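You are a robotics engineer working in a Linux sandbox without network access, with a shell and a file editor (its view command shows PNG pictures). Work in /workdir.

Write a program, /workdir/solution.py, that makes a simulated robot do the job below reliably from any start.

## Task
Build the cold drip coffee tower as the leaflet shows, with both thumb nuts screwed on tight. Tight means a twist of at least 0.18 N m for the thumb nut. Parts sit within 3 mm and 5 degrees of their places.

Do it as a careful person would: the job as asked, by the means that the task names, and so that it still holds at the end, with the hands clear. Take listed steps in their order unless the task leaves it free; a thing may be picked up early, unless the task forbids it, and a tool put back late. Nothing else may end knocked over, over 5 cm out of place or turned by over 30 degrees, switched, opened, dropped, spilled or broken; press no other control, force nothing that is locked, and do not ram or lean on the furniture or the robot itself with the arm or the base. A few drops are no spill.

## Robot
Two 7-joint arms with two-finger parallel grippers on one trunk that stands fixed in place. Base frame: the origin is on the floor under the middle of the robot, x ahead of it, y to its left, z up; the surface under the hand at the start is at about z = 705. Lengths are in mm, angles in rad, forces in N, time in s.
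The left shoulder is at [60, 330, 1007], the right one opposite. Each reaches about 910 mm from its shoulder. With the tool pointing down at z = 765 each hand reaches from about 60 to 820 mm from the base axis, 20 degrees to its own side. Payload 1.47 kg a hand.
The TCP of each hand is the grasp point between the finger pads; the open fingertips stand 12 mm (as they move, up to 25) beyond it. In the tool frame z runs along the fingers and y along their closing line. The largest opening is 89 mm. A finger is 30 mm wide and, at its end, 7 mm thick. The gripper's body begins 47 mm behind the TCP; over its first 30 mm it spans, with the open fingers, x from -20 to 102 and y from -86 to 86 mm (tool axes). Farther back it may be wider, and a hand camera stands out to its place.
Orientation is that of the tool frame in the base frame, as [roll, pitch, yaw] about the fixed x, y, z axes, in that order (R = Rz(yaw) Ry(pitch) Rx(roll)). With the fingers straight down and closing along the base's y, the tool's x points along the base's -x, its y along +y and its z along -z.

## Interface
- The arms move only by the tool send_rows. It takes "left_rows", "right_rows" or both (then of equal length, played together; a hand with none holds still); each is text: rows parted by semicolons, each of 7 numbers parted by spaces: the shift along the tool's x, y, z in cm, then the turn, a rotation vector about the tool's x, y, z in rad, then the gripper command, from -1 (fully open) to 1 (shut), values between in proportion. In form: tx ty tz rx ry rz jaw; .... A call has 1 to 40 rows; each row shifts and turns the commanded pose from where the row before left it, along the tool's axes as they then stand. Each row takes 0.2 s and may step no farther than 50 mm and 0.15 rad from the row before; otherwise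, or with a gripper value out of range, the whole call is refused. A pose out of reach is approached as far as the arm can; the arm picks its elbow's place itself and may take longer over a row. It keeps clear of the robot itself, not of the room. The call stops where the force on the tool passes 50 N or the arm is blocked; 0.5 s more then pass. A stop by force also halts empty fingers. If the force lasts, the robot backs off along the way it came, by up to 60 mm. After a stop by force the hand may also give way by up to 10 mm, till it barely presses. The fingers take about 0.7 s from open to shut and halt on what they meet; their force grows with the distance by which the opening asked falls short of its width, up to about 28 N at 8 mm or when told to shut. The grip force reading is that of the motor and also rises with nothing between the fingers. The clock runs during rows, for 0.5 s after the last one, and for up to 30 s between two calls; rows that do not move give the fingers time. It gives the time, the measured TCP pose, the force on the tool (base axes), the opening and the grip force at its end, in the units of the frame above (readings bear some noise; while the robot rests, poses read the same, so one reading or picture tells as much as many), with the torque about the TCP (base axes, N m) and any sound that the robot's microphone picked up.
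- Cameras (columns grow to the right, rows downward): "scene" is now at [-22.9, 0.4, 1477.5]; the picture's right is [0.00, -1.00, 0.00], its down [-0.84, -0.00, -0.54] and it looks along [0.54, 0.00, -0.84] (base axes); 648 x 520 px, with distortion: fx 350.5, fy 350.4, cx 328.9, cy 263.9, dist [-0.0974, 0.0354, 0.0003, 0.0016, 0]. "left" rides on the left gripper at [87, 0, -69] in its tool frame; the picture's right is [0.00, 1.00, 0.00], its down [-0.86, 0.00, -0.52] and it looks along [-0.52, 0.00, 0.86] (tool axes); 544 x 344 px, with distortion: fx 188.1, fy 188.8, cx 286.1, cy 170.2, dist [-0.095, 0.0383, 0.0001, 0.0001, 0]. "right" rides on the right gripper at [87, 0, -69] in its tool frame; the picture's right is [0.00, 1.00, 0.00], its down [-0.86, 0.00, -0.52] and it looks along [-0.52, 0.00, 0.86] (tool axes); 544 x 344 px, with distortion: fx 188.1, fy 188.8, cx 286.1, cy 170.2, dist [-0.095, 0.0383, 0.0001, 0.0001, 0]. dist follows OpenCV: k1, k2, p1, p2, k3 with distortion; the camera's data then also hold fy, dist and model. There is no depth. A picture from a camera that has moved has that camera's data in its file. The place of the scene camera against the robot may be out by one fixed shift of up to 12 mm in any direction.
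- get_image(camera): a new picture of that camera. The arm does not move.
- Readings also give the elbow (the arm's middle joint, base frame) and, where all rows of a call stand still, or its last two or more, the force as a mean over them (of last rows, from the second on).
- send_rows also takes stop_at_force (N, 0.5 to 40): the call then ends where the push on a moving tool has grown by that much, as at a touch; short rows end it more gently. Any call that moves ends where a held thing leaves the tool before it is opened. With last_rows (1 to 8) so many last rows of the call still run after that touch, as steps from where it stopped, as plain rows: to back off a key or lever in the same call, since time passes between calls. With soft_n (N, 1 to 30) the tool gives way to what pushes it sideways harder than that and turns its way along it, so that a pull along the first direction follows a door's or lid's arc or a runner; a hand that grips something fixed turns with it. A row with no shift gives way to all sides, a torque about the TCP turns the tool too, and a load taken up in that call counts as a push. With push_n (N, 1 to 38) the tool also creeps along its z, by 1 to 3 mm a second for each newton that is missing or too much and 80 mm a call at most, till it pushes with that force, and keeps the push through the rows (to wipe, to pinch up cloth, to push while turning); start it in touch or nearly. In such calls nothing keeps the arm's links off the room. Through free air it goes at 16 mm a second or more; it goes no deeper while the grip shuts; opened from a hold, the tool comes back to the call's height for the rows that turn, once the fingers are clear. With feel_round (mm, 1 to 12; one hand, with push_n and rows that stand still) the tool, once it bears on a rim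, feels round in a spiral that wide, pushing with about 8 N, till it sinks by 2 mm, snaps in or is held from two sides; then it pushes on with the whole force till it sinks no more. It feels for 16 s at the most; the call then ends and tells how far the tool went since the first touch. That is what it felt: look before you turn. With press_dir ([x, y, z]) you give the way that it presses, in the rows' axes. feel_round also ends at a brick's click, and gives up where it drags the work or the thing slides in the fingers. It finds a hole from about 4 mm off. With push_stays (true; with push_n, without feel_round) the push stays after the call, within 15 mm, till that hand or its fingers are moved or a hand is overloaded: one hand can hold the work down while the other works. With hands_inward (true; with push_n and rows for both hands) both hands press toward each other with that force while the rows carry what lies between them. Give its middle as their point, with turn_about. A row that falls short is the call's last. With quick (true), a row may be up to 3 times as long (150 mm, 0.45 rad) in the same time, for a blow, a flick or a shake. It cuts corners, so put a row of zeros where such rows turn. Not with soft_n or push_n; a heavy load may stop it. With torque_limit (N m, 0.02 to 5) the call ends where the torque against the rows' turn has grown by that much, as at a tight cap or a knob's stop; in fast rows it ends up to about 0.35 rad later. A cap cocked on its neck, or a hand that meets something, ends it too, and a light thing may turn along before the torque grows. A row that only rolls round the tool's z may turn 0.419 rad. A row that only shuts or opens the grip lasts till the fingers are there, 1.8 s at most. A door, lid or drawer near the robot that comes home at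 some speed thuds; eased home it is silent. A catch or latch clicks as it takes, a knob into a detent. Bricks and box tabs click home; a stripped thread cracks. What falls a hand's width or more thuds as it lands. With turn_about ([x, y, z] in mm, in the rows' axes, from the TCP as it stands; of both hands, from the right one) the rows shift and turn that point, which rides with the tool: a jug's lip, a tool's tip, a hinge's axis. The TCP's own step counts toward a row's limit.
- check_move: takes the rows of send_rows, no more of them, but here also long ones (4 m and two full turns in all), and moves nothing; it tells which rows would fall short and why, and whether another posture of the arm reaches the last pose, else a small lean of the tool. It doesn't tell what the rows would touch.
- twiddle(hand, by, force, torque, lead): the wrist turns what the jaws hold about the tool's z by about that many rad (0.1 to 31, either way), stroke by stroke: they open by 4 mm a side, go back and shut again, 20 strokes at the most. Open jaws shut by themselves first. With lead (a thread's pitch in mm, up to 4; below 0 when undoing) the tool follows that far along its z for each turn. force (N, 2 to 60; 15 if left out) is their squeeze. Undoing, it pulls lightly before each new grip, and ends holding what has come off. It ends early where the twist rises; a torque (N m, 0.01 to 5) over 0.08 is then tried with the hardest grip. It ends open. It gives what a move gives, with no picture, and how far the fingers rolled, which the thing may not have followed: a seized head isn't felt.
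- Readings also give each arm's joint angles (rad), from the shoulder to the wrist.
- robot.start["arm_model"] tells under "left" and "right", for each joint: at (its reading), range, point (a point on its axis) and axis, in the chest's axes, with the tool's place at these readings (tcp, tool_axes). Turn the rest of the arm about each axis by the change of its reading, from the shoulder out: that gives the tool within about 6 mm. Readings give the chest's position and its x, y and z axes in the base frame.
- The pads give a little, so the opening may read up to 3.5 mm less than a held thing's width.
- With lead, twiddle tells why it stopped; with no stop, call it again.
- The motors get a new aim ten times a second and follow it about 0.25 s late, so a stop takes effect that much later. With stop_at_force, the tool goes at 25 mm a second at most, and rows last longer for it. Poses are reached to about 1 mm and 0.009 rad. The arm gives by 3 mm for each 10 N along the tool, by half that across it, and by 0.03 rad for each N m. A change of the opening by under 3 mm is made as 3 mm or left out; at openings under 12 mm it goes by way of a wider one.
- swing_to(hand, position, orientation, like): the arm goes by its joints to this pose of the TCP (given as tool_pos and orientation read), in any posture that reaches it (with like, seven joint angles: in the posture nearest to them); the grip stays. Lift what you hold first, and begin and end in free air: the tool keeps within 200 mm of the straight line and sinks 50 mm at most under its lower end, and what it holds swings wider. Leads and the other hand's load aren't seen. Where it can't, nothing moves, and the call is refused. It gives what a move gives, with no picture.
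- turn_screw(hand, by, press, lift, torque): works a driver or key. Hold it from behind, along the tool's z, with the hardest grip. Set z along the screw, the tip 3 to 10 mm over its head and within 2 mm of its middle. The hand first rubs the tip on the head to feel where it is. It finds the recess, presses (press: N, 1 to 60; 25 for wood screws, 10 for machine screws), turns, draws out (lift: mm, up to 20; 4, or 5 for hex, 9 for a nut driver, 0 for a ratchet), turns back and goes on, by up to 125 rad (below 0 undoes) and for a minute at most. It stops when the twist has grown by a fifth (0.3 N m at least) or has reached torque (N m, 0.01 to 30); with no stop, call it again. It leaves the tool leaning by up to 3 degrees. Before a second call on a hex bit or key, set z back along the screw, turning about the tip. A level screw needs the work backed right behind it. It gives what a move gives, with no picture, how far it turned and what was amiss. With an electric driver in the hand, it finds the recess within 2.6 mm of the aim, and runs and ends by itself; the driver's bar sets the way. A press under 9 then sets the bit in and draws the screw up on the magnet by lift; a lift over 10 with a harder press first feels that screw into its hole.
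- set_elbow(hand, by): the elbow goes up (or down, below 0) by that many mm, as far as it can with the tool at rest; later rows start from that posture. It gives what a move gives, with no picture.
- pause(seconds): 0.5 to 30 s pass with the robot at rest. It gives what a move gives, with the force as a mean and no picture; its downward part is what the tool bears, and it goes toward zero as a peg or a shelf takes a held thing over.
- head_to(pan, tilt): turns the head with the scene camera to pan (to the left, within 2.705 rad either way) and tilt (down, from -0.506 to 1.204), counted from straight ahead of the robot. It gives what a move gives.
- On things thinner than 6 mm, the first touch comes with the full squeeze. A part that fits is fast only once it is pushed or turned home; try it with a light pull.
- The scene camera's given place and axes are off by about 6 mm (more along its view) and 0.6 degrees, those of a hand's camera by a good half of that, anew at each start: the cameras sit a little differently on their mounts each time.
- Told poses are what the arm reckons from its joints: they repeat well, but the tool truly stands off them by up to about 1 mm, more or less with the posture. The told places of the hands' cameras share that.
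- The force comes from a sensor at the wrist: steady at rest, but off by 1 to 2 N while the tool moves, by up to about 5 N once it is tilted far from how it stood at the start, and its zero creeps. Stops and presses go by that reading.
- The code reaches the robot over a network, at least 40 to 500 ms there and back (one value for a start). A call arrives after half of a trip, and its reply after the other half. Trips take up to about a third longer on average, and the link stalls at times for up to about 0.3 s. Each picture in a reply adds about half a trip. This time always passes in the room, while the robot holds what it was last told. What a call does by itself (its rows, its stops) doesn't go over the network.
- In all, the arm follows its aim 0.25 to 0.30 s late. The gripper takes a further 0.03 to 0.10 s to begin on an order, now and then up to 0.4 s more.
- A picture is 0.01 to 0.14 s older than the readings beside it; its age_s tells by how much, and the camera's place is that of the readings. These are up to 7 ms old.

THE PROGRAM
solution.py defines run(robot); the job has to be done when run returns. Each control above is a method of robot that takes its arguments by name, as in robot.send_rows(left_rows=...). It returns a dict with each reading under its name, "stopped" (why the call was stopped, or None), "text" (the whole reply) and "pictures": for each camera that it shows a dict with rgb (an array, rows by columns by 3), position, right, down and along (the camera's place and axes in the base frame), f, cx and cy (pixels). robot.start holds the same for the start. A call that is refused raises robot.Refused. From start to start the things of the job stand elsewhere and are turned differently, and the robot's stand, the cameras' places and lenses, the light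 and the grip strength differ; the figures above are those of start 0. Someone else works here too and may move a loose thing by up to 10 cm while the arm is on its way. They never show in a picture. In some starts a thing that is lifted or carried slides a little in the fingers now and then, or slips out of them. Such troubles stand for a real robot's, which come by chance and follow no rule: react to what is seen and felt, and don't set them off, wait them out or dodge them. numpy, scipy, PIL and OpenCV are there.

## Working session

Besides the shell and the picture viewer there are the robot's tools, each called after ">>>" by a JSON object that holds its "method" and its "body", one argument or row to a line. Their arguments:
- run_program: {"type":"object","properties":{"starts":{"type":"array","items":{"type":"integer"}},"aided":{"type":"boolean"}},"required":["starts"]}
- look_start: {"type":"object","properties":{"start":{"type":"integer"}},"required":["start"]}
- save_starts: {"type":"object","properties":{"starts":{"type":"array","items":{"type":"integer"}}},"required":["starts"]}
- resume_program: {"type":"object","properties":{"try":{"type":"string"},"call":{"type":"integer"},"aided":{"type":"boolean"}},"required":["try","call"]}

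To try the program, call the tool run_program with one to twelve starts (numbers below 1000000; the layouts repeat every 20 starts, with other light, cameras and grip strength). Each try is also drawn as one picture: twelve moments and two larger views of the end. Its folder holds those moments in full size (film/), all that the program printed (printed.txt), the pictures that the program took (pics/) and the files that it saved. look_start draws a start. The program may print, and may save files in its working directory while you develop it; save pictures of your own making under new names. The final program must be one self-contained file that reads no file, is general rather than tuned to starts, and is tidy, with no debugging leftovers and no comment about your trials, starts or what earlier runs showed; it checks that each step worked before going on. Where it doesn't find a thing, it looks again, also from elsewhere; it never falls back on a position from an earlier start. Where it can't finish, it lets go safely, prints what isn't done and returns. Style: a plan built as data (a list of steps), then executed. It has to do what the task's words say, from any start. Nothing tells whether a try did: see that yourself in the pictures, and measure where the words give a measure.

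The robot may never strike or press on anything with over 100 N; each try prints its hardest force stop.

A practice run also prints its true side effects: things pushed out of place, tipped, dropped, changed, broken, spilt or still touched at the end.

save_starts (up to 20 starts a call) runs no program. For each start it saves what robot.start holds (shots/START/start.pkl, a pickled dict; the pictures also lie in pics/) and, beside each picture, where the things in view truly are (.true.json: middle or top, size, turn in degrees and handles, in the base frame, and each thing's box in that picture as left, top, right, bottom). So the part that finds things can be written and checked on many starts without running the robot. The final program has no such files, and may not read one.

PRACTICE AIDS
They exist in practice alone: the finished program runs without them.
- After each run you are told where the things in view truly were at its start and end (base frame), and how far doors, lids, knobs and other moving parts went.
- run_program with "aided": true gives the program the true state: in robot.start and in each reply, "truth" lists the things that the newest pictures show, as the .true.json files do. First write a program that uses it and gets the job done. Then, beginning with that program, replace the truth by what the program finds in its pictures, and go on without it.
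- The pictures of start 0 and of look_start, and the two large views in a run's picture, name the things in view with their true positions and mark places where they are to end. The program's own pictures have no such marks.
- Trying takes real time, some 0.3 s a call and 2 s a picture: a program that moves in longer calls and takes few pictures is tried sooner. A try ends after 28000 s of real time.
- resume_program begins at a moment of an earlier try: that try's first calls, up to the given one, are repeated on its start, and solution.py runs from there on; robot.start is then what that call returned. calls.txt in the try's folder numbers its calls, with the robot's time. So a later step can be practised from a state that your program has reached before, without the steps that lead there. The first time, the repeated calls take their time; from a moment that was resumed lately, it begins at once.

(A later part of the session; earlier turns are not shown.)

```bash
cd /workdir && wc -l src/*.py dev/*.py && cat build.py && cat src/a_*.py src/b_*.py
```

```text
  225 src/a_geom.py
   86 src/b_parts.py
  163 src/c_vision.py
  127 src/d_search.py
  148 src/e_arm.py
  274 src/f_bench.py
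  342 src/g_job.py
   17 dev/drops.py
   25 dev/lab.py
   17 dev/lattice.py
    1 dev/model.py
   15 dev/scan.py
   27 dev/screw.py
   20 dev/survey.py
   94 dev/trace.py
   19 dev/x.py
 1600 total
import glob,sys,pickle,numpy as np
parts=sorted(glob.glob('/workdir/src/[a-z]_*.py'))
text=''.join(open(f).read() for f in parts)
def pl(x):
    if isinstance(x,dict): return {k:pl(v) for k,v in x.items()}
    if isinstance(x,(list,tuple)): return [pl(v) for v in x]
    return x.tolist() if hasattr(x,'tolist') else x
for extra in sys.argv[1:]:
    if ':' in extra:      # run:first step[:last step]
        run,name,*last=extra.split(':'); d=glob.glob(f'/workdir/runs/{run}*')[0]; L=pickle.load(open(d+'/log.pkl','rb'))
        text+=f'\nRESUME = {(name,pl(L["states"][name]),pl(L["model"]))!r}\nLAST = {(last or [None])[0]!r}\n'; print('resume',d.split('/')[-1],'call',L['states'][name]['n'])
    else: text+='\n\n'+open('/workdir/dev/'+extra+'.py').read()
compile(text,'solution.py','exec')
open('/workdir/solution.py','w').write(text); print(len(text.splitlines()),'lines')
"""Builds the cold drip coffee tower of the leaflet.

Every part has a shape model. The hand cameras are calibrated on the tower's base; after that a
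part is found by fitting its model's edges to pictures: where it lies, how it sits in the fingers
and where it has been put. PLAN lists the leaflet's steps; run() works through them.
Lengths are in mm, angles in rad, forces in N.
"""
from collections import Counter
from copy import copy
from dataclasses import dataclass, field
from functools import cache
from itertools import product

import cv2
import numpy as np
from scipy.optimize import least_squares
from scipy.spatial.transform import Rotation

UP = np.array([0.0, 0.0, 1.0])
DEG = np.pi / 180


class Trouble(Exception):
    """A step cannot be finished."""


class Setback(Trouble):
    """A step has to be begun again."""


# ---------------------------------------------------------------- poses

def turn(vector):
    return Rotation.from_rotvec(np.array(vector, float)).as_matrix()


def turn_of(matrix):
    return Rotation.from_matrix(matrix).as_rotvec()


def wrap(angle, period=2 * np.pi):
    return (angle + period / 2) % period - period / 2


def norm(vectors):
    return np.linalg.norm(vectors, axis=-1)


def unit(vectors):
    return vectors / np.maximum(norm(vectors), 1e-9)[..., None]


class Pose:
    """A frame: its origin p and its axes, the columns of R."""

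    def __init__(self, p=(0, 0, 0), R=np.eye(3)):
        self.p, self.R = np.array(p, float), np.array(R, float)

    def __matmul__(self, other):
        return Pose(self.place(other.p), self.R @ other.R)

    def place(self, points):
        return np.asarray(points, float) @ self.R.T + self.p

    def local(self, points):
        return (np.asarray(points, float) - self.p) @ self.R

    def inverse(self):
        return Pose(-self.p @ self.R, self.R.T)

    def moved(self, shift, spin=(0, 0, 0)):
        return Pose(self.p + shift, turn(spin) @ self.R)

    def about(self, point, spin):
        return Pose(point + turn(spin) @ (self.p - point), turn(spin) @ self.R)

    @property
    def yaw(self):
        return np.arctan2(self.R[1, 0], self.R[0, 0])

    @property
    def tilt(self):
        return np.arccos(np.clip(self.R[2, 2], -1, 1))

    def at_height(self, z):
        return Pose((*self.p[:2], z), self.R)


def upright(p, yaw=0.0):
    return Pose(p, turn(UP * yaw))


def tool_axes(heading, pitch=0.0):
    """Fingers down, the camera toward the heading, and the fingers leaning that way by the pitch."""
    return turn(UP * heading) @ turn([0, -pitch, 0]) @ np.diag([1.0, -1.0, -1.0])


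# ---------------------------------------------------------------- shapes

class Box:
    """A block of the given width and depth about (x, y), between two heights."""

    def __init__(self, width, depth, low, high, x=0.0, y=0.0):
        self.middle = np.array([x, y, (low + high) / 2])
        self.half = np.array([width, depth, high - low]) / 2

    def distance(self, points):
        over = np.abs(points - self.middle) - self.half
        return norm(np.maximum(over, 0)) + np.minimum(over.max(-1), 0)

    def creases(self, step):
        for axis in range(3):
            count = max(5, int(2 * self.half[axis] / step))
            along = np.linspace(-1, 1, count) * max(self.half[axis] - 1.5, 0.5 * self.half[axis])
            tangent = np.eye(3)[axis]
            for a, b in ((1, 1), (1, -1), (-1, 1), (-1, -1)):
                corner = self.middle + np.roll([0, a, b], axis) * self.half
                yield corner + along[:, None] * tangent, np.tile(tangent, (count, 1))

    def outlines(self, eye, step):
        return ()


class Round:
    """A body of revolution about z; its section is a polygon of (radius, height) corners."""
    CELL, RIM = 0.25, 4.0

    def __init__(self, *section):
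        self.section = np.array(section, float)
        self.low = np.array([0, self.section[:, 1].min()]) - self.RIM
        self.high = self.section.max(0) + self.RIM
        corners = np.where(self.section[:, :1] > 0, self.section, self.section - [self.RIM, 0])
        solid = np.zeros(np.ceil((self.high - self.low) / self.CELL).astype(int)[::-1] + 1, np.uint8)
        cv2.fillPoly(solid, [np.round((corners - self.low) / self.CELL).astype(np.int32)], 1)
        outside, inside = (cv2.distanceTransform(m, cv2.DIST_L2, 5) for m in (1 - solid, solid))
        self.table = (outside - np.maximum(inside - 1, 0)) * self.CELL

    def distance(self, points):
        flat = np.stack([np.hypot(points[..., 0], points[..., 1]), points[..., 2]], -1)
        near = np.clip(flat, self.low, self.high)
        cell = np.round((near - self.low) / self.CELL).astype(int)
        return self.table[cell[..., 1], cell[..., 0]] + norm(flat - near)

    def creases(self, step):
        for radius, height in self.section[self.section[:, 0] > 0]:
            a = np.linspace(0, 2 * np.pi, max(16, int(2 * np.pi * radius / step)), endpoint=False)
            yield (np.stack([radius * np.cos(a), radius * np.sin(a), 0 * a + height], 1),
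                   np.stack([-np.sin(a), np.cos(a), 0 * a], 1))

    def outlines(self, eye, step):
        """The lines along which the eye's rays graze the walls."""
        away, facing = max(np.hypot(eye[0], eye[1]), 1e-6), np.arctan2(eye[1], eye[0])
        for (r0, z0), (r1, z1) in zip(self.section, np.roll(self.section, -1, 0)):
            if z1 - z0 < 2 or max(r0, r1) == 0:
                continue
            cosine = (r0 + (r1 - r0) * (eye[2] - z0) / (z1 - z0)) / away
            if abs(cosine) >= 1:
                continue
            count = max(3, int(np.hypot(r1 - r0, z1 - z0) / step * 1.5))
            share = (np.arange(count)[:, None] + 0.5) / count
            for a in facing + np.arccos(cosine) * np.array([-1, 1]):
                start, end = (np.array([r * np.cos(a), r * np.sin(a), z]) for r, z in ((r0, z0), (r1, z1)))
                yield start + share * (end - start), np.tile(unit(end - start), (count, 1))


def disc(radius, low, high):
    return Round((0, low), (radius, low), (radius, high), (0, high))


class Shape:
    """Solids less cuts, with the edges that a camera can see of them."""

    def __init__(self, solids, cuts=(), step=3.0):
        self.solids, self.cuts, self.step = solids, cuts, step
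        lines = [line for body in (*solids, *cuts) for line in body.creases(step)]
        points, tangents = (np.vstack(column) for column in zip(*lines))
        # A real crease has neither half nor all or none of its surroundings inside the shape.
        side = unit(np.cross(tangents, [0.3, 0.5, 0.8]))
        a = np.linspace(0, 2 * np.pi, 32, endpoint=False)[:, None, None]
        around = points + 0.9 * (np.cos(a) * side + np.sin(a) * np.cross(tangents, side))
        filled = (self.distance(around) < 0).mean(0)
        real = (abs(filled - 0.5) > 0.07) & (abs(filled - 0.5) < 0.45)
        self.points, self.tangents = points[real], tangents[real]
        self.middle = (self.points.min(0) + self.points.max(0)) / 2
        self.reach = norm(self.points - self.middle).max() + 2
        self.height = self.points[:, 2].max()
        cloud = np.random.default_rng(0).uniform(self.points.min(0), self.points.max(0), (4000, 3))
        self.core = cloud[self.distance(cloud) < -0.7][:60]

    def distance(self, points):
        gap = np.min([body.distance(points) for body in self.solids], 0)
        for cut in self.cuts:
            gap = np.maximum(gap, 0.02 - cut.distance(points))
        return gap

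    def resting(self, tip):
        """Its pose when it rests about the origin, tipped over by so many degrees."""
        tipped = Pose(R=turn([0, tip * DEG, 0]))
        return tipped.moved(-np.r_[tipped.place(self.middle)[:2], tipped.place(self.points)[:, 2].min()])

    def hides(self, points, eye, margin=-0.35):
        """Which of the points are out of the eye's sight behind this shape."""
        ways, lengths = unit(eye - points), norm(eye - points)
        along = ((self.middle - points) * ways).sum(1)
        spare = self.reach ** 2 - norm(self.middle - points) ** 2 + along ** 2
        hidden = np.zeros(len(points), bool)
        live = np.flatnonzero(spare > 0)
        half = np.sqrt(spare[live])
        at, end = np.maximum(along[live] - half, 1.0), np.minimum(along[live] + half, lengths[live])
        while len(live):
            gap = self.distance(points[live] + at[:, None] * ways[live])
            hidden[live] = (gap < margin) & (at < end)
            at = at + np.maximum(gap, 1.2)
            going = ~hidden[live] & (at < end)
            live, at, end = live[going], at[going], end[going]
        return hidden

    def edges(self, eye):
        """Points and tangents of the creases and outlines that show from the eye."""
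        lines = [(self.points, self.tangents)]
        lines += [line for body in self.solids for line in body.outlines(eye, self.step)]
        points, tangents = (np.vstack(column) for column in zip(*lines))
        shown = ~self.hides(points, eye) & (self.distance(points) < 0.5)
        return points[shown], tangents[shown]



# ---------------------------------------------------------------- the hand and the parts

def finger_reach(gap):
    """How far the fingertips stand beyond the TCP."""
    return 25 - 13 * (max(gap - 22, 0) / 67) ** 2


@cache
def hand_shape(gap, with_camera=False):
    reach = finger_reach(gap)
    fingers = [Box(32, 12, -50, reach + 1, 0, side * (gap / 2 + 7.5)) for side in (-1, 1)]
    links = [Box(26, 50, -90, reach - 36, 0, side * (gap / 2 + 22)) for side in (-1, 1)]
    camera = [Box(84, 50, -100, -55, 62)] * with_camera
    return Shape([Box(56, 108, -160, -45, 8), *fingers, *links, *camera], step=30)


@dataclass(eq=False)
class Grip:
    width: float
    point: np.ndarray       # where the pads take the part,
    tool: Pose              # and the tool's pose, both in the part's frame


def grips(width, height, past, *pitches, along=0.0):
    """Grips at a height, with the fingertips reaching `past` it and the hand leaning by each pitch (degrees)."""
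    point, leans = np.array([along, 0, height]), [tool_axes(0, pitch * DEG) for pitch in pitches]
    return [Grip(width, point, Pose(point - axes[:, 2] * (finger_reach(width) - past), axes)) for axes in leans]


@dataclass(eq=False)
class Kind:
    """What is known of a sort of part. Its origin is the middle of its underside."""
    shape: Shape
    tone: tuple             # mean and spread of red/green, blue/green and lightness, against the base's grey
    spread: tuple
    grips: list             # the best first; those from the side serve for a part that has toppled
    period: float = 0.0     # the turn that leaves it the same; 0 if it is round
    lean: float = 0.002     # how far it may lean where it is laid out
    tips: tuple = (0, 90)   # the tilts at which it can come to rest, degrees
    stands: bool = True     # whether it can be stood on the bare table
    sinks: tuple = (0, 3, 6, 9)     # the slides down the pads that the hand's camera can tell apart


def shelf(outer, inner, hole):
    return Shape([Box(176, 32, 0, 12), disc(outer, 0, 12)],
                 [disc(inner, 0, 12), Box(hole, hole, 0, 12, -70), Box(hole, hole, 0, 12, 70)])


def stopper(flange, plug, mouth, hole):
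    return Shape([Round((hole, 0), (plug, 0), (plug, 7), (flange, 7), (flange, 20), (mouth, 20), (hole, 7))])


BASE = Kind(Shape([Box(200, 124, 0, 24)],
                  [disc(42.5, 19, 24), Box(15.5, 15.5, 9, 24, -70), Box(15.5, 15.5, 9, 24, 70)]),
            (0, 0, 0), (.08, .08, .35), [], np.pi)
LONG_POST = Kind(Shape([Box(24, 24, 14, 139), Box(14.2, 14.2, 0, 164.5)]),
                 (.33, -.28, -.42), (.1, .08, .35),
                 grips(24, 122, 14, 0, 15, 25) + grips(24, 120, 4, 70, 90, -65) + grips(24, 90, 4, 70, -65) + grips(24, 45, 8, 90, -90),
                 np.pi / 2, .01, stands=False)
SHORT_POST = Kind(Shape([Box(24, 24, 0, 85), disc(4, 85, 107)]),
                  (.28, -.27, -.52), (.1, .08, .35),
                  grips(24, 66, 14, 0, 15, 25) + grips(24, 62, 4, 70, 90, -65) + grips(24, 30, 8, 90, -90), np.pi / 2)
CUP_SHELF = Kind(shelf(39, 27.5, 15.5), (.27, -.19, -.1), (.09, .06, .35),
                 grips(32, 12, 10, 0, along=56), np.pi, .15, (0,))
FLASK_SHELF = Kind(shelf(36, 24.5, 10), (.08, -.17, .65), (.06, .08, .3),
                   grips(32, 12, 10, 0, along=53), np.pi, .15, (0,))
NUT = Kind(Shape([Round((0, 0), (13, 0), (13, 15.8), (11, 18), (0, 18))], step=2),
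           (.21, -.74, .05), (.12, .2, .6), grips(26, 18, 12, 0) + grips(26, 17, 2, 60))
JUG = Kind(Shape([Round((0, 0), (41, 0), (41, 45), (26, 63), (26, 80), (23.7, 80), (23.7, 60), (0, 60))]),
           (-.07, -.01, .5), (.06, .04, .4), grips(52, 80.5, 12, 30, 40, 20) + grips(52, 81, 10, 70, 90, 55))
FLASK = Kind(Shape([Round((0, 0), (23.5, 0), (23.5, 20), (41, 35), (41, 70), (26, 88), (26, 104), (23.7, 104),
                          (23.7, 84), (0, 84))]),
             (-.07, -.01, .5), (.06, .04, .4), grips(52, 105, 12, 30, 40, 20) + grips(52, 105, 10, 70, 90, 55))
CUP = Kind(Shape([Round((0, 0), (26.5, 0), (26.5, 30), (31, 30), (31, 35), (26.5, 35), (26.5, 64), (23.7, 64),
                        (23.7, 4), (0, 4))]),
           (-.01, -.05, -.4), (.1, .07, .45), grips(53, 55, 12, 30, 40, 20) + grips(53, 55, 10, 70, 90, 55), tips=(0, 82, 98))
FUNNEL = Kind(stopper(27, 22.5, 17.5, 4.5), (-.01, -.01, -.55), (.06, .05, .3), grips(54, 18.5, 9, 30, 40, 20), tips=(0,))
CUP_LID = Kind(stopper(27.4, 22.5, 18, 4), (.02, -.05, .72), (.05, .05, .3), grips(55, 18.5, 9, 30, 40, 20), tips=(0,))
FLASK_LID = Kind(stopper(26.9, 22.5, 11.8, 11.8), (.66, -.22, -.05), (.14, .08, .4), grips(54, 18.5, 9, 30, 40, 20), tips=(0,))
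SIEVE = Kind(Shape([Round((0, 0), (21.6, 0), (21.6, 4.5), (2.8, 4.5), (2.8, 36), (7, 36), (7, 50), (0, 50))], step=2),
             (0, -.02, .05), (.07, .05, .5), grips(14, 50, 9, 0, 8) + grips(14, 42, 4, 98), tips=(0, 108), sinks=())
NEEDLE = Kind(Shape([Round((0, 0), (3, 4), (3, 114), (7, 114), (7, 132), (0, 132))], step=2),
              (.12, -.5, 0), (.14, .3, .5), grips(14, 126, 10, 30, 40, 20) + grips(14, 126, 4, 90, -90),
              lean=.02, tips=(0, 88), stands=False, sinks=(0,))
```

```bash
cd /workdir && cat src/c_*.py src/d_*.py
```

```text
# ---------------------------------------------------------------- pictures

def tones(colours):
    red, green, blue = np.moveaxis(np.log(np.maximum(colours, 0) + 10), -1, 0)
    return np.stack([red - green, blue - green, green], -1)


class View:
    """One picture and its camera. `masks` are the (shape, pose) pairs of what stood there."""

    def __init__(self, picture, mount=Pose(), grey=(85, 85, 85)):
        axes = np.stack([picture["right"], picture["down"], picture["along"]], 1)
        self.told = Pose(picture["position"], Rotation.from_matrix(axes).as_matrix())
        self.camera = self.told @ mount
        self.masks, self.grey = [], np.array(grey, float)
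        self.focus = np.array([picture["f"], picture["fy"]])
        self.centre = np.array([picture["cx"], picture["cy"]])
        self.lens = np.array(picture["dist"], float)
        self.image = cv2.GaussianBlur(np.asarray(picture["rgb"], np.float32), (0, 0), 0.6)
        self.size = np.array(self.image.shape[1::-1])

    def within(self, frame):
        """This view with everything counted from the given frame."""
        view, back = copy(self), frame.inverse()
        view.camera, view.masks = back @ self.camera, [(shape, back @ pose) for shape, pose in self.masks]
        return view

    def project(self, points):
        local = self.camera.local(points)
        x, y = (np.clip(local[..., i] / np.maximum(local[..., 2], 1.0), -3, 3) for i in (0, 1))
        k1, k2, p1, p2, k3 = self.lens
        r2 = x * x + y * y
        radial = 1 + r2 * (k1 + r2 * (k2 + r2 * k3))
        bent = np.stack([x * radial + 2 * p1 * x * y + p2 * (r2 + 2 * x * x),
                         y * radial + p1 * (r2 + 2 * y * y) + 2 * p2 * x * y], -1)
        return bent * self.focus + self.centre

    def slopes(self, points):
        """Pixels per mm, as (point, base axis, picture axis)."""
        return (self.project(points[:, None] + 0.1 * np.eye(3)) - self.project(points)[:, None]) / 0.1

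    def inside(self, pixels, border=4):
        return ((pixels > border) & (pixels < self.size - 1 - border)).all(-1)

    def sees(self, points, shape, pose):
        """Which of these points of a shape (own frame) are in the picture and behind nothing else."""
        points = pose.place(points)
        seen = self.inside(self.project(points))
        for other, there in self.masks:
            if other.solids is not shape.solids or norm(there.place(shape.middle) - pose.place(shape.middle)) > 25:
                seen[seen] = ~other.hides(there.local(points[seen]), there.local(self.camera.p), 1.0)
        return seen

    def colours(self, pixels):
        grid = pixels.reshape(len(pixels), -1, 2).astype(np.float32)
        found = cv2.remap(self.image, grid, None, cv2.INTER_CUBIC, borderMode=cv2.BORDER_REPLICATE)
        return found.reshape(*pixels.shape[:-1], 3)

    def likeness(self, kind, pixels):
        """How well the colours at these pixels suit the kind, from 0 to 1."""
        off = (tones(self.colours(pixels)) - tones(self.grey) - kind.tone) / kind.spread
        return 1 / (1 + (off ** 2).sum(-1) / 4) ** 2

    def edges(self, shape, pose):
        """The model's edge points that show here, and their tangents, in its own frame."""
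        points, tangents = shape.edges(pose.local(self.camera.p))
        seen = self.sees(points, shape, pose)
        return points[seen], tangents[seen]

    def normals(self, points, tangents):
        along = unit(self.project(points + 0.2 * tangents) - self.project(points))
        return np.stack([-along[:, 1], along[:, 0]], 1)

    def nearest_edges(self, pixels, normals, span):
        """For each pixel: how far along its normal the picture has an edge, and how clear it is."""
        steps = np.arange(-span - 1.5, span + 1.6, 0.5)
        along = normals[:, ::-1] * [1, -1]
        line = pixels[:, None] + steps[:, None] * normals[:, None]
        profile = sum(self.colours(line + side * along[:, None]) for side in (-1, 0, 1)) / 3
        light = (np.maximum(profile, 1) / 128) ** 2         # the lens blurs light, not pixel values
        slope = norm(light[:, 2:] - light[:, :-2])
        before, here, after, steps = slope[:, :-2], slope[:, 1:-1], slope[:, 2:], steps[2:-2]
        contrast = 64 * here / np.sqrt(light[:, 2:-2].mean(2) + 0.05)
        worth = np.sqrt(contrast) * np.exp(-(steps / span) ** 2) * ((here >= before) & (here > after))
        best = np.arange(len(pixels)), worth.argmax(1)
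        bend = np.minimum(before[best] + after[best] - 2 * here[best], -1e-9)
        offset = steps[best[1]] + np.clip(0.25 * (before[best] - after[best]) / bend, -0.3, 0.3)
        strength = contrast[best] * (worth[best] > 0)
        return offset, strength ** 2 / (strength ** 2 + 9.0 ** 2)


@dataclass
class Matches:
    """Model points (own frame) and the picture edges that they should lie on."""
    view: View
    points: np.ndarray
    normals: np.ndarray
    pixels: np.ndarray
    clear: np.ndarray

    @classmethod
    def near(cls, view, pose, points, tangents, span):
        placed = pose.place(points)
        pixels, normals = view.project(placed), view.normals(placed, tangents @ pose.R.T)
        offset, clear = view.nearest_edges(pixels, normals, span)
        return cls(view, points, normals, pixels + offset[:, None] * normals, clear)

    def misses(self, pose):
        """Misses in pixels, and their slopes along the base axes."""
        placed = pose.place(self.points)
        miss = ((self.view.project(placed) - self.pixels) * self.normals).sum(1)
        return miss, np.einsum("nij,nj->ni", self.view.slopes(placed), self.normals)

    def weights(self, miss, scale):
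        return self.clear / (1 + (miss / scale) ** 2) ** 2


def as_seen(shape, view, pose):
    """The shape with just the edges that this view shows of it, each moved to where it shows."""
    points, tangents = view.edges(shape, pose)
    found = Matches.near(view, pose, points, tangents, 2)
    miss, slope = found.misses(pose)
    points = points - (slope * (miss / (slope ** 2).sum(1))[:, None]) @ pose.R
    clear = np.flatnonzero(found.clear > 0.25)
    kept = clear[np.unique(np.round(found.pixels[clear] / 2), axis=0, return_index=True)[1]]
    seen = copy(shape)
    seen.edges = lambda eye: (points[kept], tangents[kept])
    return seen


@dataclass
class Fit:
    pose: Pose
    score: float            # share of the expected edges that the pictures show
    count: int = 0
    matches: list = field(default_factory=list)


def refine(shape, views, pose, slack, spans=(4, 3, 2, 1.5, 1.5), anchor=None, axes=np.eye(3)):
    """Fits the shape to the views. `slack` tells by how much it may shift along and turn about
    the columns of `axes`, counted from the anchor."""
    anchor = anchor or pose
    basis = np.kron(np.eye(2), axes) * slack
    matches = []
    for index, span in enumerate(spans):
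        if index % 3 == 0:
            shown = [(view, *view.edges(shape, pose)) for view in views]
        matches = [Matches.near(view, pose, p, t, span) for view, p, t in shown if len(p)]
        if not matches:
            return Fit(pose, 0.0)
        for _ in range(3):
            strayed = np.linalg.solve(basis, np.r_[pose.p - anchor.p, turn_of(pose.R @ anchor.R.T)])
            matrix, vector = np.eye(6), -strayed
            for match in matches:
                miss, slope = match.misses(pose)
                rows = np.hstack([slope, np.cross(match.points @ pose.R.T, slope)]) @ basis
                weighted = rows.T * match.weights(miss, span / 2) * 2
                matrix, vector = matrix + weighted @ rows, vector - weighted @ miss
            pose = pose.moved(*(basis @ np.linalg.solve(matrix, vector)).reshape(2, 3))
    found = np.concatenate([m.clear * np.exp(-(m.misses(pose)[0] / 0.8) ** 2) for m in matches])
    return Fit(pose, float(found.mean()), len(found), matches)


# ---------------------------------------------------------------- searching and calibrating

def plan_maps(kind, views, grid):
    """The views laid onto a level grid: where they show the kind's colour, and edges (as doubled directions)."""
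    total, seen = 0.0, 0.5
    for view in views:
        pixels = view.project(grid)
        flat = cv2.GaussianBlur(view.colours(pixels), (0, 0), 0.5)
        slope = cv2.Sobel(flat, -1, 0, 1) + 1j * cv2.Sobel(flat, -1, 1, 0)
        doubled = (slope ** 2).sum(-1)
        doubled /= abs(doubled) + 45.0 ** 2
        inside = view.inside(pixels)[..., None]
        total = total + np.stack([view.likeness(kind, pixels), doubled.real, doubled.imag], -1) * inside
        seen = seen + inside
    return (total / seen).astype(np.float32)


def blobs(kind, tip, views, middle, half, count, cell=2.0):
    """The poses about `middle` at which the views show the kind's colour and its level edges, when it rests so tipped."""
    shape, rest = kind.shape, kind.shape.resting(tip)
    points, tangents = shape.edges(rest.local(UP * 2000))
    points, tangents = rest.place(points), tangents @ rest.R.T
    points, tangents = points[abs(tangents[:, 2]) < 0.5], tangents[abs(tangents[:, 2]) < 0.5]
    layers = np.round(points[:, 2] / 8).astype(int)
    side = int(norm(points[:, :2]).max() / cell) + 3
    near = np.arange(-side, side + 1) * cell
    xs, ys = (middle[i] + np.arange(-half[i] - near[-1], half[i] + near[-1], cell) for i in (0, 1))
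    yaws = np.arange(0, 2 * np.pi if tip else kind.period or DEG, 5 * DEG if side > 20 else 15 * DEG)
    colour, edge = np.zeros((2, len(yaws), len(xs), len(ys)), np.float32)
    for layer, _ in Counter(layers).most_common(3):
        level = layers == layer
        height = points[level, 2].mean()
        maps = plan_maps(kind, views, np.stack(np.broadcast_arrays(xs[:, None], ys, middle[2] + height), -1))
        section = np.stack(np.broadcast_arrays(near[:, None], near, height - 1), -1)
        for index, yaw in enumerate(yaws):
            turned = upright((0, 0, 0), yaw)
            solid = shape.distance((turned @ rest).local(section)) < 0
            colour[index] += cv2.filter2D(maps[..., 0], -1, solid / max(solid.sum(), 1))
            across = -((tangents[level] @ turned.R.T) @ [1, 1j, 0]) ** 2
            outline = np.zeros(solid.shape, complex)
            np.add.at(outline, tuple(np.round(turned.place(points[level])[:, :2] / cell).astype(int).T + side), across)
            edge[index] += cv2.filter2D(maps[..., 1], -1, outline.real) + cv2.filter2D(maps[..., 2], -1, outline.imag)
    scores = np.maximum(edge, 0) * np.maximum(colour, 0)
    scores *= (abs(xs - middle[0]) < half[0])[:, None] & (abs(ys - middle[1]) < half[1])
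    for _ in range(count * 2 if tip else count):        # a lying part is offered both ways round
        k, i, j = np.unravel_index(scores.argmax(), scores.shape)
        if scores[k, i, j] > 0:
            yield upright((xs[i], ys[j], middle[2]), yaws[k]) @ rest
        alike = (np.cos(yaws - yaws[k]) > 0) | (tip == 0)
        scores[alike[:, None, None] & (np.hypot(xs[:, None] - xs[i], ys - ys[j]) < 15)] = 0


def colour_fit(kind, views, pose):
    core = kind.shape.core
    found = [view.likeness(kind, view.project(pose.place(core)))[view.sees(core, kind.shape, pose)] for view in views]
    return float(np.concatenate(found).sum() / (sum(map(len, found)) + 1))


def judged(kind, views, pose, slack, **options):
    """A fit whose score takes in the colour."""
    fit = refine(kind.shape, views, pose, slack, **options)
    fit.score *= np.sqrt(colour_fit(kind, views, fit.pose))
    return fit


def polished(kind, views, fit, slack, **options):
    """Fits again from poses round about, as long as that finds a better one."""
    middle, lean = kind.shape.middle, min(slack[3], 0.12)
    nudges = [(5 * way, 0 * way) for way in np.eye(3)]
    nudges += [(0 * UP, lean * way) for way in np.eye(3)[:2] if lean > 0.03]
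    nudges += [(0 * UP, UP * 8 / kind.shape.reach)]
    for _ in range(3):
        start = fit
        for shift, spin in nudges:
            for sign in (1, -1):
                pose = fit.pose.moved(sign * shift, sign * spin)
                pose.p += fit.pose.R @ middle - pose.R @ middle
                trial = judged(kind, views, pose, slack, **options)
                fit = trial if trial.score > fit.score + 0.01 else fit
        if fit is start:
            break
    return fit


def candidates(kind, views, middle, half, slack, count=4, tip=0):
    """Fits of the kind to its likeliest blobs, the best first."""
    fits = [judged(kind, views, pose, slack) for pose in blobs(kind, tip, views, middle, half, count)]
    return sorted(fits, key=lambda fit: -fit.score)


def calibrate(sightings, base):
    """Finds the base's pose and the cameras' seats that suit all pictures of the base best.
    `sightings` holds a list of Matches for each camera."""
    def unpack(x):
        return upright(base.p + x[:3], base.yaw + x[3] / 100), [Pose(m[:3], turn(m[3:] / 100)) for m in x[4:].reshape(-1, 6)]

    def misses(x):
        pose, mounts = unpack(x)
        found = [x[4:] / 30]
        for mount, matches in zip(mounts, sightings):
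            for m in matches:
                m.view.camera = m.view.told @ mount
                top = (m.points[:, 2] > BASE.shape.height - 0.1) & (m.clear > 0.3)
                found.append(((m.view.project(pose.place(m.points[top])) - m.pixels[top]) * m.normals[top]).sum(1))
        return np.concatenate(found)

    result = least_squares(misses, np.zeros(4 + 6 * len(sightings)), loss="soft_l1", f_scale=0.3)
    return *unpack(result.x), float(np.mean(np.abs(misses(result.x)) < 1))


def calibrate_on(base, view_sets):
    """Calibrates each camera by its set of views. Returns the base's pose, the seats and the share of edges met."""
    sightings = []
    for views in view_sets:
        found = [candidates(BASE, [view], base.p, (45, 45), [8, 8, 10, .01, .01, .15], count=1) for view in views]
        sightings.append([fits[0].matches[0] for fits in found if fits and fits[0].score > 0.3])
        if len(sightings[-1]) < len(views) - 2:
            return base, [], 0.0
    for matches in sightings:       # the base looks the same either way round
        for m in matches:
            placed = norm(m.view.project(base.place(m.points)) - m.pixels).sum()
            if norm(m.view.project(base.place(m.points * [-1, -1, 1])) - m.pixels).sum() < placed:
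                m.points = m.points * [-1, -1, 1]
    base, mounts, _ = calibrate(sightings, base)
    sightings = [[Matches.near(m.view, base, *m.view.edges(BASE.shape, base), 1.5) for m in matches] for matches in sightings]
    return calibrate(sightings, base)
```

```bash
cd /workdir && cat src/e_*.py src/f_*.py
```

```text
# ---------------------------------------------------------------- arms

CAMERA = Pose([86.7, 0, -68.8], turn([-0.4258, -0.425, 1.5285]))       # a hand's camera in its tool frame
WIDEST = 89.0


def line(start, goal, count):
    """Poses from start to goal. A wide turn goes by way of the hand's middle position, never round the back."""
    middle = start.R if norm(turn_of(goal.R @ start.R.T)) < 90 * DEG else tool_axes(0)
    first, last = turn_of(start.R @ middle.T), turn_of(goal.R @ middle.T)
    return [Pose(start.p + share * (goal.p - start.p), turn(first + share * (last - first)) @ middle)
            for share in np.linspace(0, 1, count + 1)]


def awkward(tool):
    """Whether the hand lies flat or faces backward, so that straight moves may not lead there."""
    return tool.tilt < 135 * DEG or abs(tool.yaw) > 125 * DEG


class Arm:
    def __init__(self, robot, side):
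        self.robot, self.side, self.reply = robot, side, robot.start
        self.model = {key: np.array(value, float) for key, value in robot.start["arm_model"][side].items()}
        self.chest = Pose(robot.start["chest position"], np.transpose(robot.start["chest axes"]))
        self.shoulder = self.chest.place(self.model["point"][0])
        self.outward = np.sign(self.shoulder[1])
        self.mount, self.grey = Pose(), (85, 85, 85)        # the camera's true seat and its view of the base's grey
        self.bias = np.zeros(3)                             # the tool's place by its camera, less its reading
        self.opening = WIDEST
        self.holds, self.held = None, Pose()                # the part in the fingers and its pose in the tool frame
        self.grip, self.origin = None, None                 # how and where it was gripped,
        self.outline = None                                 # and its edges as they showed then

    def read(self, name):
        return np.array(self.reply[f"{self.side}_{name}"], float)

    @property
    def pose(self):
        return Pose(self.read("tool_pos") + self.bias, Rotation.from_euler("xyz", self.read("orientation")).as_matrix())

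    @property
    def gap(self):
        return float(self.read("finger_gap"))

    @property
    def force(self):
        return self.read("wrist_force")

    def forward(self, angles):
        """The tool's pose, and each joint's axis and point."""
        frame, axes, points = self.chest, [], []
        for axis, point, angle in zip(self.model["axis"], self.model["point"], angles - self.model["at"]):
            axes.append(frame.R @ axis)
            points.append(frame.place(point))
            spin = turn(axis * angle)
            frame = frame @ Pose(point - spin @ point, spin)
        return frame @ Pose(self.model["tcp"], self.model["tool_axes"].T), np.array(axes), np.array(points)

    def solve(self, pose, angles):
        """The joint angles near the given ones that reach the pose with ease, or None."""
        for _ in range(30):
            tool, axes, points = self.forward(angles)
            miss = np.r_[pose.p - tool.p, 300 * turn_of(pose.R @ tool.R.T)]
            if norm(miss) < 0.5:
                low, high = self.model["range"].T
                easy = (low + 0.15 < angles).all() and (angles < high - 0.15).all()
                return angles if easy and 200 < norm(points[4] - self.shoulder) < 635 else None
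            slopes = np.vstack([np.cross(axes, tool.p - points).T, 300 * axes.T])
            change = slopes.T @ np.linalg.solve(slopes @ slopes.T + 100 * np.eye(6), miss)
            angles = wrap(angles + change / max(1, np.abs(change).max() / 0.3))
        return None

    def posture(self, pose):
        """Joint angles for the pose with the elbow up and the wrist not bent back, or None."""
        way = pose.p - 240 * pose.R[:, 2] - self.shoulder
        facing = np.arctan2(way[1], way[0]) * self.model["axis"][0][2]
        for swivel, twist in product((0, 0.8, -0.8), (0, 2, -2)) if norm(way) < 720 else ():
            angles = self.solve(pose, np.array([facing - swivel, 0.2, swivel, 1.8, twist, 1.2, 0]))
            if angles is not None and angles[5] > -0.2:
                return angles
        return None

    def arc(self, start, goal, count):
        """The poses that a swing passes, or none where an end is out of reach."""
        first, last = self.posture(start), self.posture(goal)
        return [] if first is None or last is None else [self.forward(a)[0] for a in np.linspace(first, last, count + 1)]

    def take(self, reply):
        self.reply = reply
        if self.holds and (self.gap < self.grip.width - 5 or "left the tool" in (reply["stopped"] or "")):
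            part, self.holds = self.holds, None
            part.pose = self.pose @ self.held
            part.lose()
            raise Setback(f"the {part.name} slipped out of the fingers")
        return reply["stopped"]

    def send(self, rows, **options):
        jaw = 1 - 2 * self.opening / WIDEST
        text = ";".join(" ".join(f"{value:.5f}" for value in (*row, jaw)) for row in rows)
        return self.take(self.robot.send_rows(**{f"{self.side}_rows": text}, **options))

    def move(self, goal, step=45.0, **options):
        """Goes straight to the goal in rows of `step` mm. Tells why it stopped short, if it did."""
        start = self.pose
        ends = line(start, goal, 8)
        angle = sum(norm(turn_of(a.R.T @ b.R)) for a, b in zip(ends, ends[1:]))
        poses = line(start, goal, int(max(norm(goal.p - start.p) / step, angle / 0.13)) + 1)
        rows = [np.r_[a.local(b.p) / 10, turn_of(a.R.T @ b.R)] for a, b in zip(poses, poses[1:])]
        rows.append(np.zeros(6))
        for first in range(0, len(rows), 40):
            stopped = self.send(rows[first:first + 40], **options)
            if stopped:
                return stopped
        return None

    def go(self, goal, step=45.0):
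        """A move through what should be free air."""
        stopped = self.move(goal, step)
        if stopped:
            raise Setback(f"the {self.side} arm stopped on its way: {stopped}")

    def shift(self, by, step=45.0, **options):
        return self.move(self.pose.moved(by), step, **options)

    def roll(self, by, step, **options):
        """Turns the hand about its own axis, clockwise. Tells whether the twist rose to its limit."""
        count = int(abs(by) / step) + 1
        return "torque" in (self.send([np.r_[np.zeros(5), by / count]] * count + [np.zeros(6)], **options) or "")

    def open_to(self, opening):
        self.opening = float(np.clip(opening, 0, WIDEST))
        self.send([np.zeros(6)] * 2)

    def swing(self, goal):
        """Goes to the goal joint by joint, into the posture with the elbow up."""
        orientation = Rotation.from_matrix(goal.R).as_euler("xyz").tolist()
        stopped = self.take(self.robot.swing_to(hand=self.side, position=goal.p.tolist(), orientation=orientation,
                                                like=self.posture(goal).tolist()))
        if stopped:
            raise Setback(f"the {self.side} arm stopped on its way: {stopped}")

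    def look(self):
        view = View(self.robot.get_image(camera=self.side)["pictures"][self.side], self.mount, self.grey)
        self.bias = (view.told @ CAMERA.inverse()).p - self.read("tool_pos")
        view.masks.append((hand_shape(round(self.gap)), self.pose))
        return view


# ---------------------------------------------------------------- the bench

TABLE = 705.0       # about; the base tells it exactly
FOUND = 0.22        # the score from which a fit counts
ASKEW = 0.15        # how far a part may lean where it has fallen
STILL = [.3, .3, .15, .003, .003, .005]     # how far the fit of a part that has stayed put may stray
# Views of the base for calibration: heading, pitch (degrees), and the TCP from the base's foot (ahead, outward, up).
BASE_VIEWS = [(0, 25, (-50, 30, 250)), (0, 0, (-70, 100, 200)), (-80, 0, (-30, 30, 200)), (0, 0, (-60, 0, 300)),
              (0, 10, (-10, -70, 200)), (80, 0, (-20, 10, 210)), (0, 20, (-20, 0, 150))]
# Views of the parts on either side, likewise, and those for a second search.
SIDE_VIEWS = [(0, 25, (-50, 210, 245)), (0, 25, (-70, 400, 255)), (0, 25, (-140, 300, 270))]
MORE_VIEWS = [(0, 10, (-120, 100, 300)), (0, 10, (-100, 330, 300)), (0, 30, (-20, 300, 330))]


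def slack_of(lean):
    """How far the fit of a loose part may stray, if it may lean so far."""
    return np.array([8, 8, 1.5 + 15 * lean, lean, lean, .2])


@dataclass(eq=False)
class Part:
    name: str
    kind: Kind
    pose: Pose = None
    views: list = field(default_factory=list)       # the latest views of it at this place
    placed: bool = False
    failed: list = field(default_factory=list)      # the grips that did not get hold of it
    missed: np.ndarray = None                       # where it was lost from sight

    def lose(self):
        self.missed, self.pose, self.views, self.placed = self.middle, None, [], False

    @property
    def middle(self):
        return self.pose.place(self.kind.shape.middle)

    @property
    def top(self):
        return self.pose.place(self.kind.shape.points)[:, 2].max()

    @property
    def slack(self):
        return slack_of(self.kind.lean if self.pose.tilt < 3 * DEG else ASKEW)


class Bench:
    """The arms, the parts and what is known of where they are."""

    def __init__(self, robot, parts):
        self.robot, self.arms = robot, [Arm(robot, "left"), Arm(robot, "right")]
        self.base = Part("tower base", BASE, placed=True)
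        self.parts = {part.name: part for part in (self.base, *parts)}
        self.active = None

    def known(self, but=()):
        return [part for part in self.parts.values() if part.pose and part not in but]

    def look(self, arm):
        view = arm.look()
        if arm.holds:
            arm.holds.pose = arm.pose @ arm.held
        view.masks += [(part.kind.shape, part.pose) for part in self.known()]
        return view

    # ---- getting about

    def home(self, arm):
        middle = self.base.pose.p[1] if self.base.pose else 0.0
        return Pose([380, middle + arm.outward * 400, 1090], tool_axes(0, 10 * DEG))

    def use(self, arm):
        """Sends the other arm out of the way."""
        other, self.active = self.active, arm
        if other not in (arm, None):
            self.travel(other, self.home(other))
            other.swing(self.home(other))

    def passes(self, arm, tool):
        """Whether the hand and its load, at this pose, are well above all that stands near."""
        points = tool.place(hand_shape(round(arm.gap), True).points)
        if arm.holds:
            points = np.vstack([points, (tool @ arm.held).place(arm.holds.kind.shape.points)])
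        return points[:, 2].min() > TABLE + 70 and not any(
            (norm((points - part.middle)[points[:, 2] < part.top + 20, :2]) < part.kind.shape.reach + 50).any()
            for part in self.known([arm.holds]))

    def travel(self, arm, goal):
        """Up, across above all that stands near the way, and down."""
        start = arm.pose
        swings = (awkward(start) or awkward(goal)) and norm(turn_of(goal.R @ start.R.T)) > 30 * DEG
        for height in np.arange(TABLE, TABLE + 620, 15):
            up, over = (end.at_height(max(end.p[2], height)) for end in (start, goal))
            if self.passes(arm, up) and self.passes(arm, over):
                way = [pose.moved(UP * -30) for pose in arm.arc(up, over, 16)] if swings else line(up, over, 16)
                if way and all(self.passes(arm, pose) for pose in way[1:-1]):
                    break
        else:
            raise Setback(f"the {arm.side} arm finds no free way")
        if height > start.p[2]:
            arm.go(up)
        if swings:
            arm.swing(over)
        else:
            arm.go(over)
        if height > goal.p[2]:
            arm.go(goal)

    def clearance(self, tool, gap, but):
        """The room between the hand and the parts."""
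        hand = hand_shape(round(gap), True)
        corners, room = tool.place(hand.points), 100.0
        for part in self.known(but):
            if norm(part.middle - tool.place(hand.middle)) < hand.reach + part.kind.shape.reach + 20:
                room = min(room, part.kind.shape.distance(part.pose.local(corners)).min(),
                           hand.distance(tool.local(part.pose.place(part.kind.shape.points))).min())
        return room

    def reaches(self, arm, tool, but):
        """Whether the arm gets to this pose with its wrist and forearm clear of the table and the parts."""
        angles = arm.posture(tool)
        if angles is None:
            return False
        elbow, wrist, _, flange = arm.forward(angles)[2][3:]
        spine = np.vstack([np.linspace(elbow, wrist, 6), flange, tool.place(UP * -190)])
        return spine[:, 2].min() > TABLE + 85 and all(
            part.kind.shape.distance(part.pose.local(spine)).min() > 65 for part in self.known(but))

    # ---- the first survey

    def spot_base(self):
        for head in (None, (0.0, 1.0), (0.3, 0.85), (-0.3, 0.85)):
            if head:
                self.robot.head_to(pan=head[0], tilt=head[1])
            view = View(self.robot.get_image(camera="scene")["pictures"]["scene"])
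            fits = candidates(BASE, [view], (500, 0, TABLE + 5), (230, 320), [10, 10, 8, .01, .01, .1], count=6)
            if fits and fits[0].score > 0.3:
                return upright((*fits[0].pose.p[:2], TABLE), fits[0].pose.yaw)
        raise Trouble("the tower base is not to be seen")

    def views_from(self, arm, stations):
        self.use(arm)
        views = []
        for heading, pitch, (ahead, outward, up) in stations:
            place = self.base.pose.p + [ahead, outward * arm.outward, up]
            place[0] = max(place[0], 300)
            self.travel(arm, Pose(place, tool_axes(heading * DEG, pitch * DEG)))
            views.append(arm.look())
        return views

    def survey(self):
        """Calibrates both hand cameras on the base and finds all parts."""
        for arm in self.arms:
            arm.swing(self.home(arm))
        for _ in range(3):
            self.base.pose = self.spot_base()
            view_sets = [self.views_from(arm, BASE_VIEWS + SIDE_VIEWS) for arm in self.arms]
            pose, mounts, share = calibrate_on(self.base.pose, [views[:len(BASE_VIEWS)] for views in view_sets])
            if share > 0.85:
                break
            self.use(None)
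        else:
            raise Trouble("the hand cameras could not be calibrated")
        self.base.pose = pose
        top = np.array([(x, y, 24) for x in (-88, -55, 55, 88) for y in (-45, -25, 25, 45)])
        for arm, views, arm.mount in zip(self.arms, view_sets, mounts):
            for view in views:
                view.camera = view.told @ arm.mount
            arm.grey = np.median(np.vstack([view.colours(view.project(pose.place(top)))[view.sees(top, BASE.shape, pose)]
                                            for view in views]), 0)
            for view in views:
                view.grey = arm.grey
        self.identify([(views[len(BASE_VIEWS):], self.side_of(arm), 280) for arm, views in zip(self.arms, view_sets)])
        if len(self.known()) < len(self.parts):
            self.scan(MORE_VIEWS)

    def side_of(self, arm):
        return 460, self.base.pose.p[1] + arm.outward * 270

    def scan(self, stations, fallen=False):
        self.identify([(self.views_from(arm, stations), self.side_of(arm), 280) for arm in self.arms], fallen)

    def free(self, part, pose):
        """Whether the part may be at this pose: near the table, and not where another one is."""
        points = pose.place(part.kind.shape.core)
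        return (-6 < pose.place(part.kind.shape.points)[:, 2].min() - self.base.pose.p[2] < 28 and
                all((other.kind.shape.distance(other.pose.local(points)) < 0).mean() < 0.15
                    and norm(other.middle - pose.place(part.kind.shape.middle)) > 20 for other in self.known([part])))

    def search(self, part, views, middle, half, count, fallen=False):
        """Fits of the part about a place, the best first. One that has fallen may lie anyhow."""
        kind, fits = part.kind, []
        floor = self.base.pose.p[2] + (10 if kind.period == np.pi else 4)
        for tip in kind.tips if fallen else (0,):
            fits += candidates(kind, views, (*middle[:2], floor), (half, half), slack_of(ASKEW if tip else kind.lean), count, tip)
        fits = sorted((fit for fit in fits if self.free(part, fit.pose)), key=lambda fit: -fit.score)
        for index, fit in enumerate(fits[:4]):
            if fit.score > 0.1 and (fallen or kind.lean >= ASKEW):
                askew = polished(kind, views, fit, slack_of(ASKEW))
                fits[index] = askew if askew.pose.tilt > 3 * DEG or askew.score > 1.3 * fit.score or kind.lean >= ASKEW else fit
        return sorted(fits, key=lambda fit: -fit.score)

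    def identify(self, regions, fallen=False):
        """Gives each missing part the best fit of its kind that no other part has taken.
        A region is a list of views, its middle and half its width."""
        missing = [part for part in self.parts.values() if not part.pose]
        offers = [(fit, kind, views) for views, middle, half in regions
                  for kind, part in {part.kind: part for part in missing}.items()
                  for fit in self.search(part, views, middle, half, 4, fallen)]
        for fit, kind, views in sorted(offers, key=lambda offer: -offer[0].score):
            part = next((part for part in missing if part.kind is kind and not part.pose), None)
            if part and fit.score > FOUND + 0.05 and self.free(part, fit.pose):
                part.pose, part.views = fit.pose, list(views)
        for views, _, _ in regions:
            for view in views:
                view.masks[1:] = [(part.kind.shape, part.pose) for part in self.known()]

    # ---- keeping track

    def stays(self, part, view):
        """Whether the view shows a loose part where it was, and nothing more like it nearby."""
        fit = judged(part.kind, [view], part.pose, part.slack)
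        return fit.score > 0.15 and norm(fit.pose.place(part.kind.shape.middle) - part.middle) < 7 and not any(
            norm(other.pose.p - fit.pose.p) > 6 and other.score > max(1.2 * fit.score, FOUND) and other.count > fit.count / 2
            for other in self.search(part, [view], part.middle, 115, 2))

    def track(self, part, view):
        """Sets a loose part's pose right by one more view. A round part keeps its turn about its own axis."""
        part.views = part.views[-4:] + [view]
        pose = refine(part.kind.shape, part.views, part.pose, part.slack * [1, 1, .1, 1, 1, 1]).pose
        part.pose = pose if part.kind.period else pose @ upright((0, 0, 0), turn_of(pose.R.T @ part.pose.R)[2])

    def look_round(self, arm, place):
        """Views of a place from three sides."""
        height, views = max(place[2] + 130, TABLE + 240), []
        arm.go(arm.pose.at_height(max(arm.pose.p[2], height)))
        for ahead, aside in ((-30, 70), (-30, -70), (-110, 0)):
            self.travel(arm, Pose([max(place[0] + ahead, 300), place[1] + aside, height], tool_axes(0, 20 * DEG)))
            views.append(self.look(arm))
        return views

    def find_again(self, part):
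        """Looks for a part where it was lost, and for the neighbours that it may have upset; then all over the table."""
        if part.missed is not None:
            arm, near = self.active, np.r_[part.missed[:2], TABLE]
            arm.open_to(max(arm.gap, arm.grip.width + 16))
            views = self.look_round(arm, near)
            doubted = {other: other.pose for other in self.known()
                       if not other.placed and norm((other.middle - near)[:2]) < 150
                       and judged(other.kind, views, other.pose, other.slack).score < FOUND}
            for other in doubted:
                other.pose = None
            self.identify([(views, near, 200)], fallen=True)
            for other, pose in doubted.items():
                other.pose = other.pose or pose
        for stations in (SIDE_VIEWS, MORE_VIEWS):
            if not part.pose:
                self.scan(stations, fallen=True)
        if not part.pose:
            raise Trouble(f"the {part.name} is not to be found")

    def base_stays(self, arm, view):
        """Whether the view shows the tower where it stood. If not, the arm looks round and follows it."""
        if refine(BASE.shape, [view], self.base.pose, STILL).score > 0.4:
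            return True
        old, views = self.base.pose, self.look_round(arm, self.base.middle)
        fits = candidates(BASE, views, old.p, (130, 130), [8, 8, .3, .002, .002, .15], count=2)
        if fits and fits[0].score > 1.3 * judged(BASE, views, old, STILL).score:
            moved = upright(fits[0].pose.p, old.yaw + wrap(fits[0].pose.yaw - old.yaw, np.pi)) @ old.inverse()
            for part in self.known():
                if part.placed:
                    part.pose, part.views = moved @ part.pose, []
        return False
```

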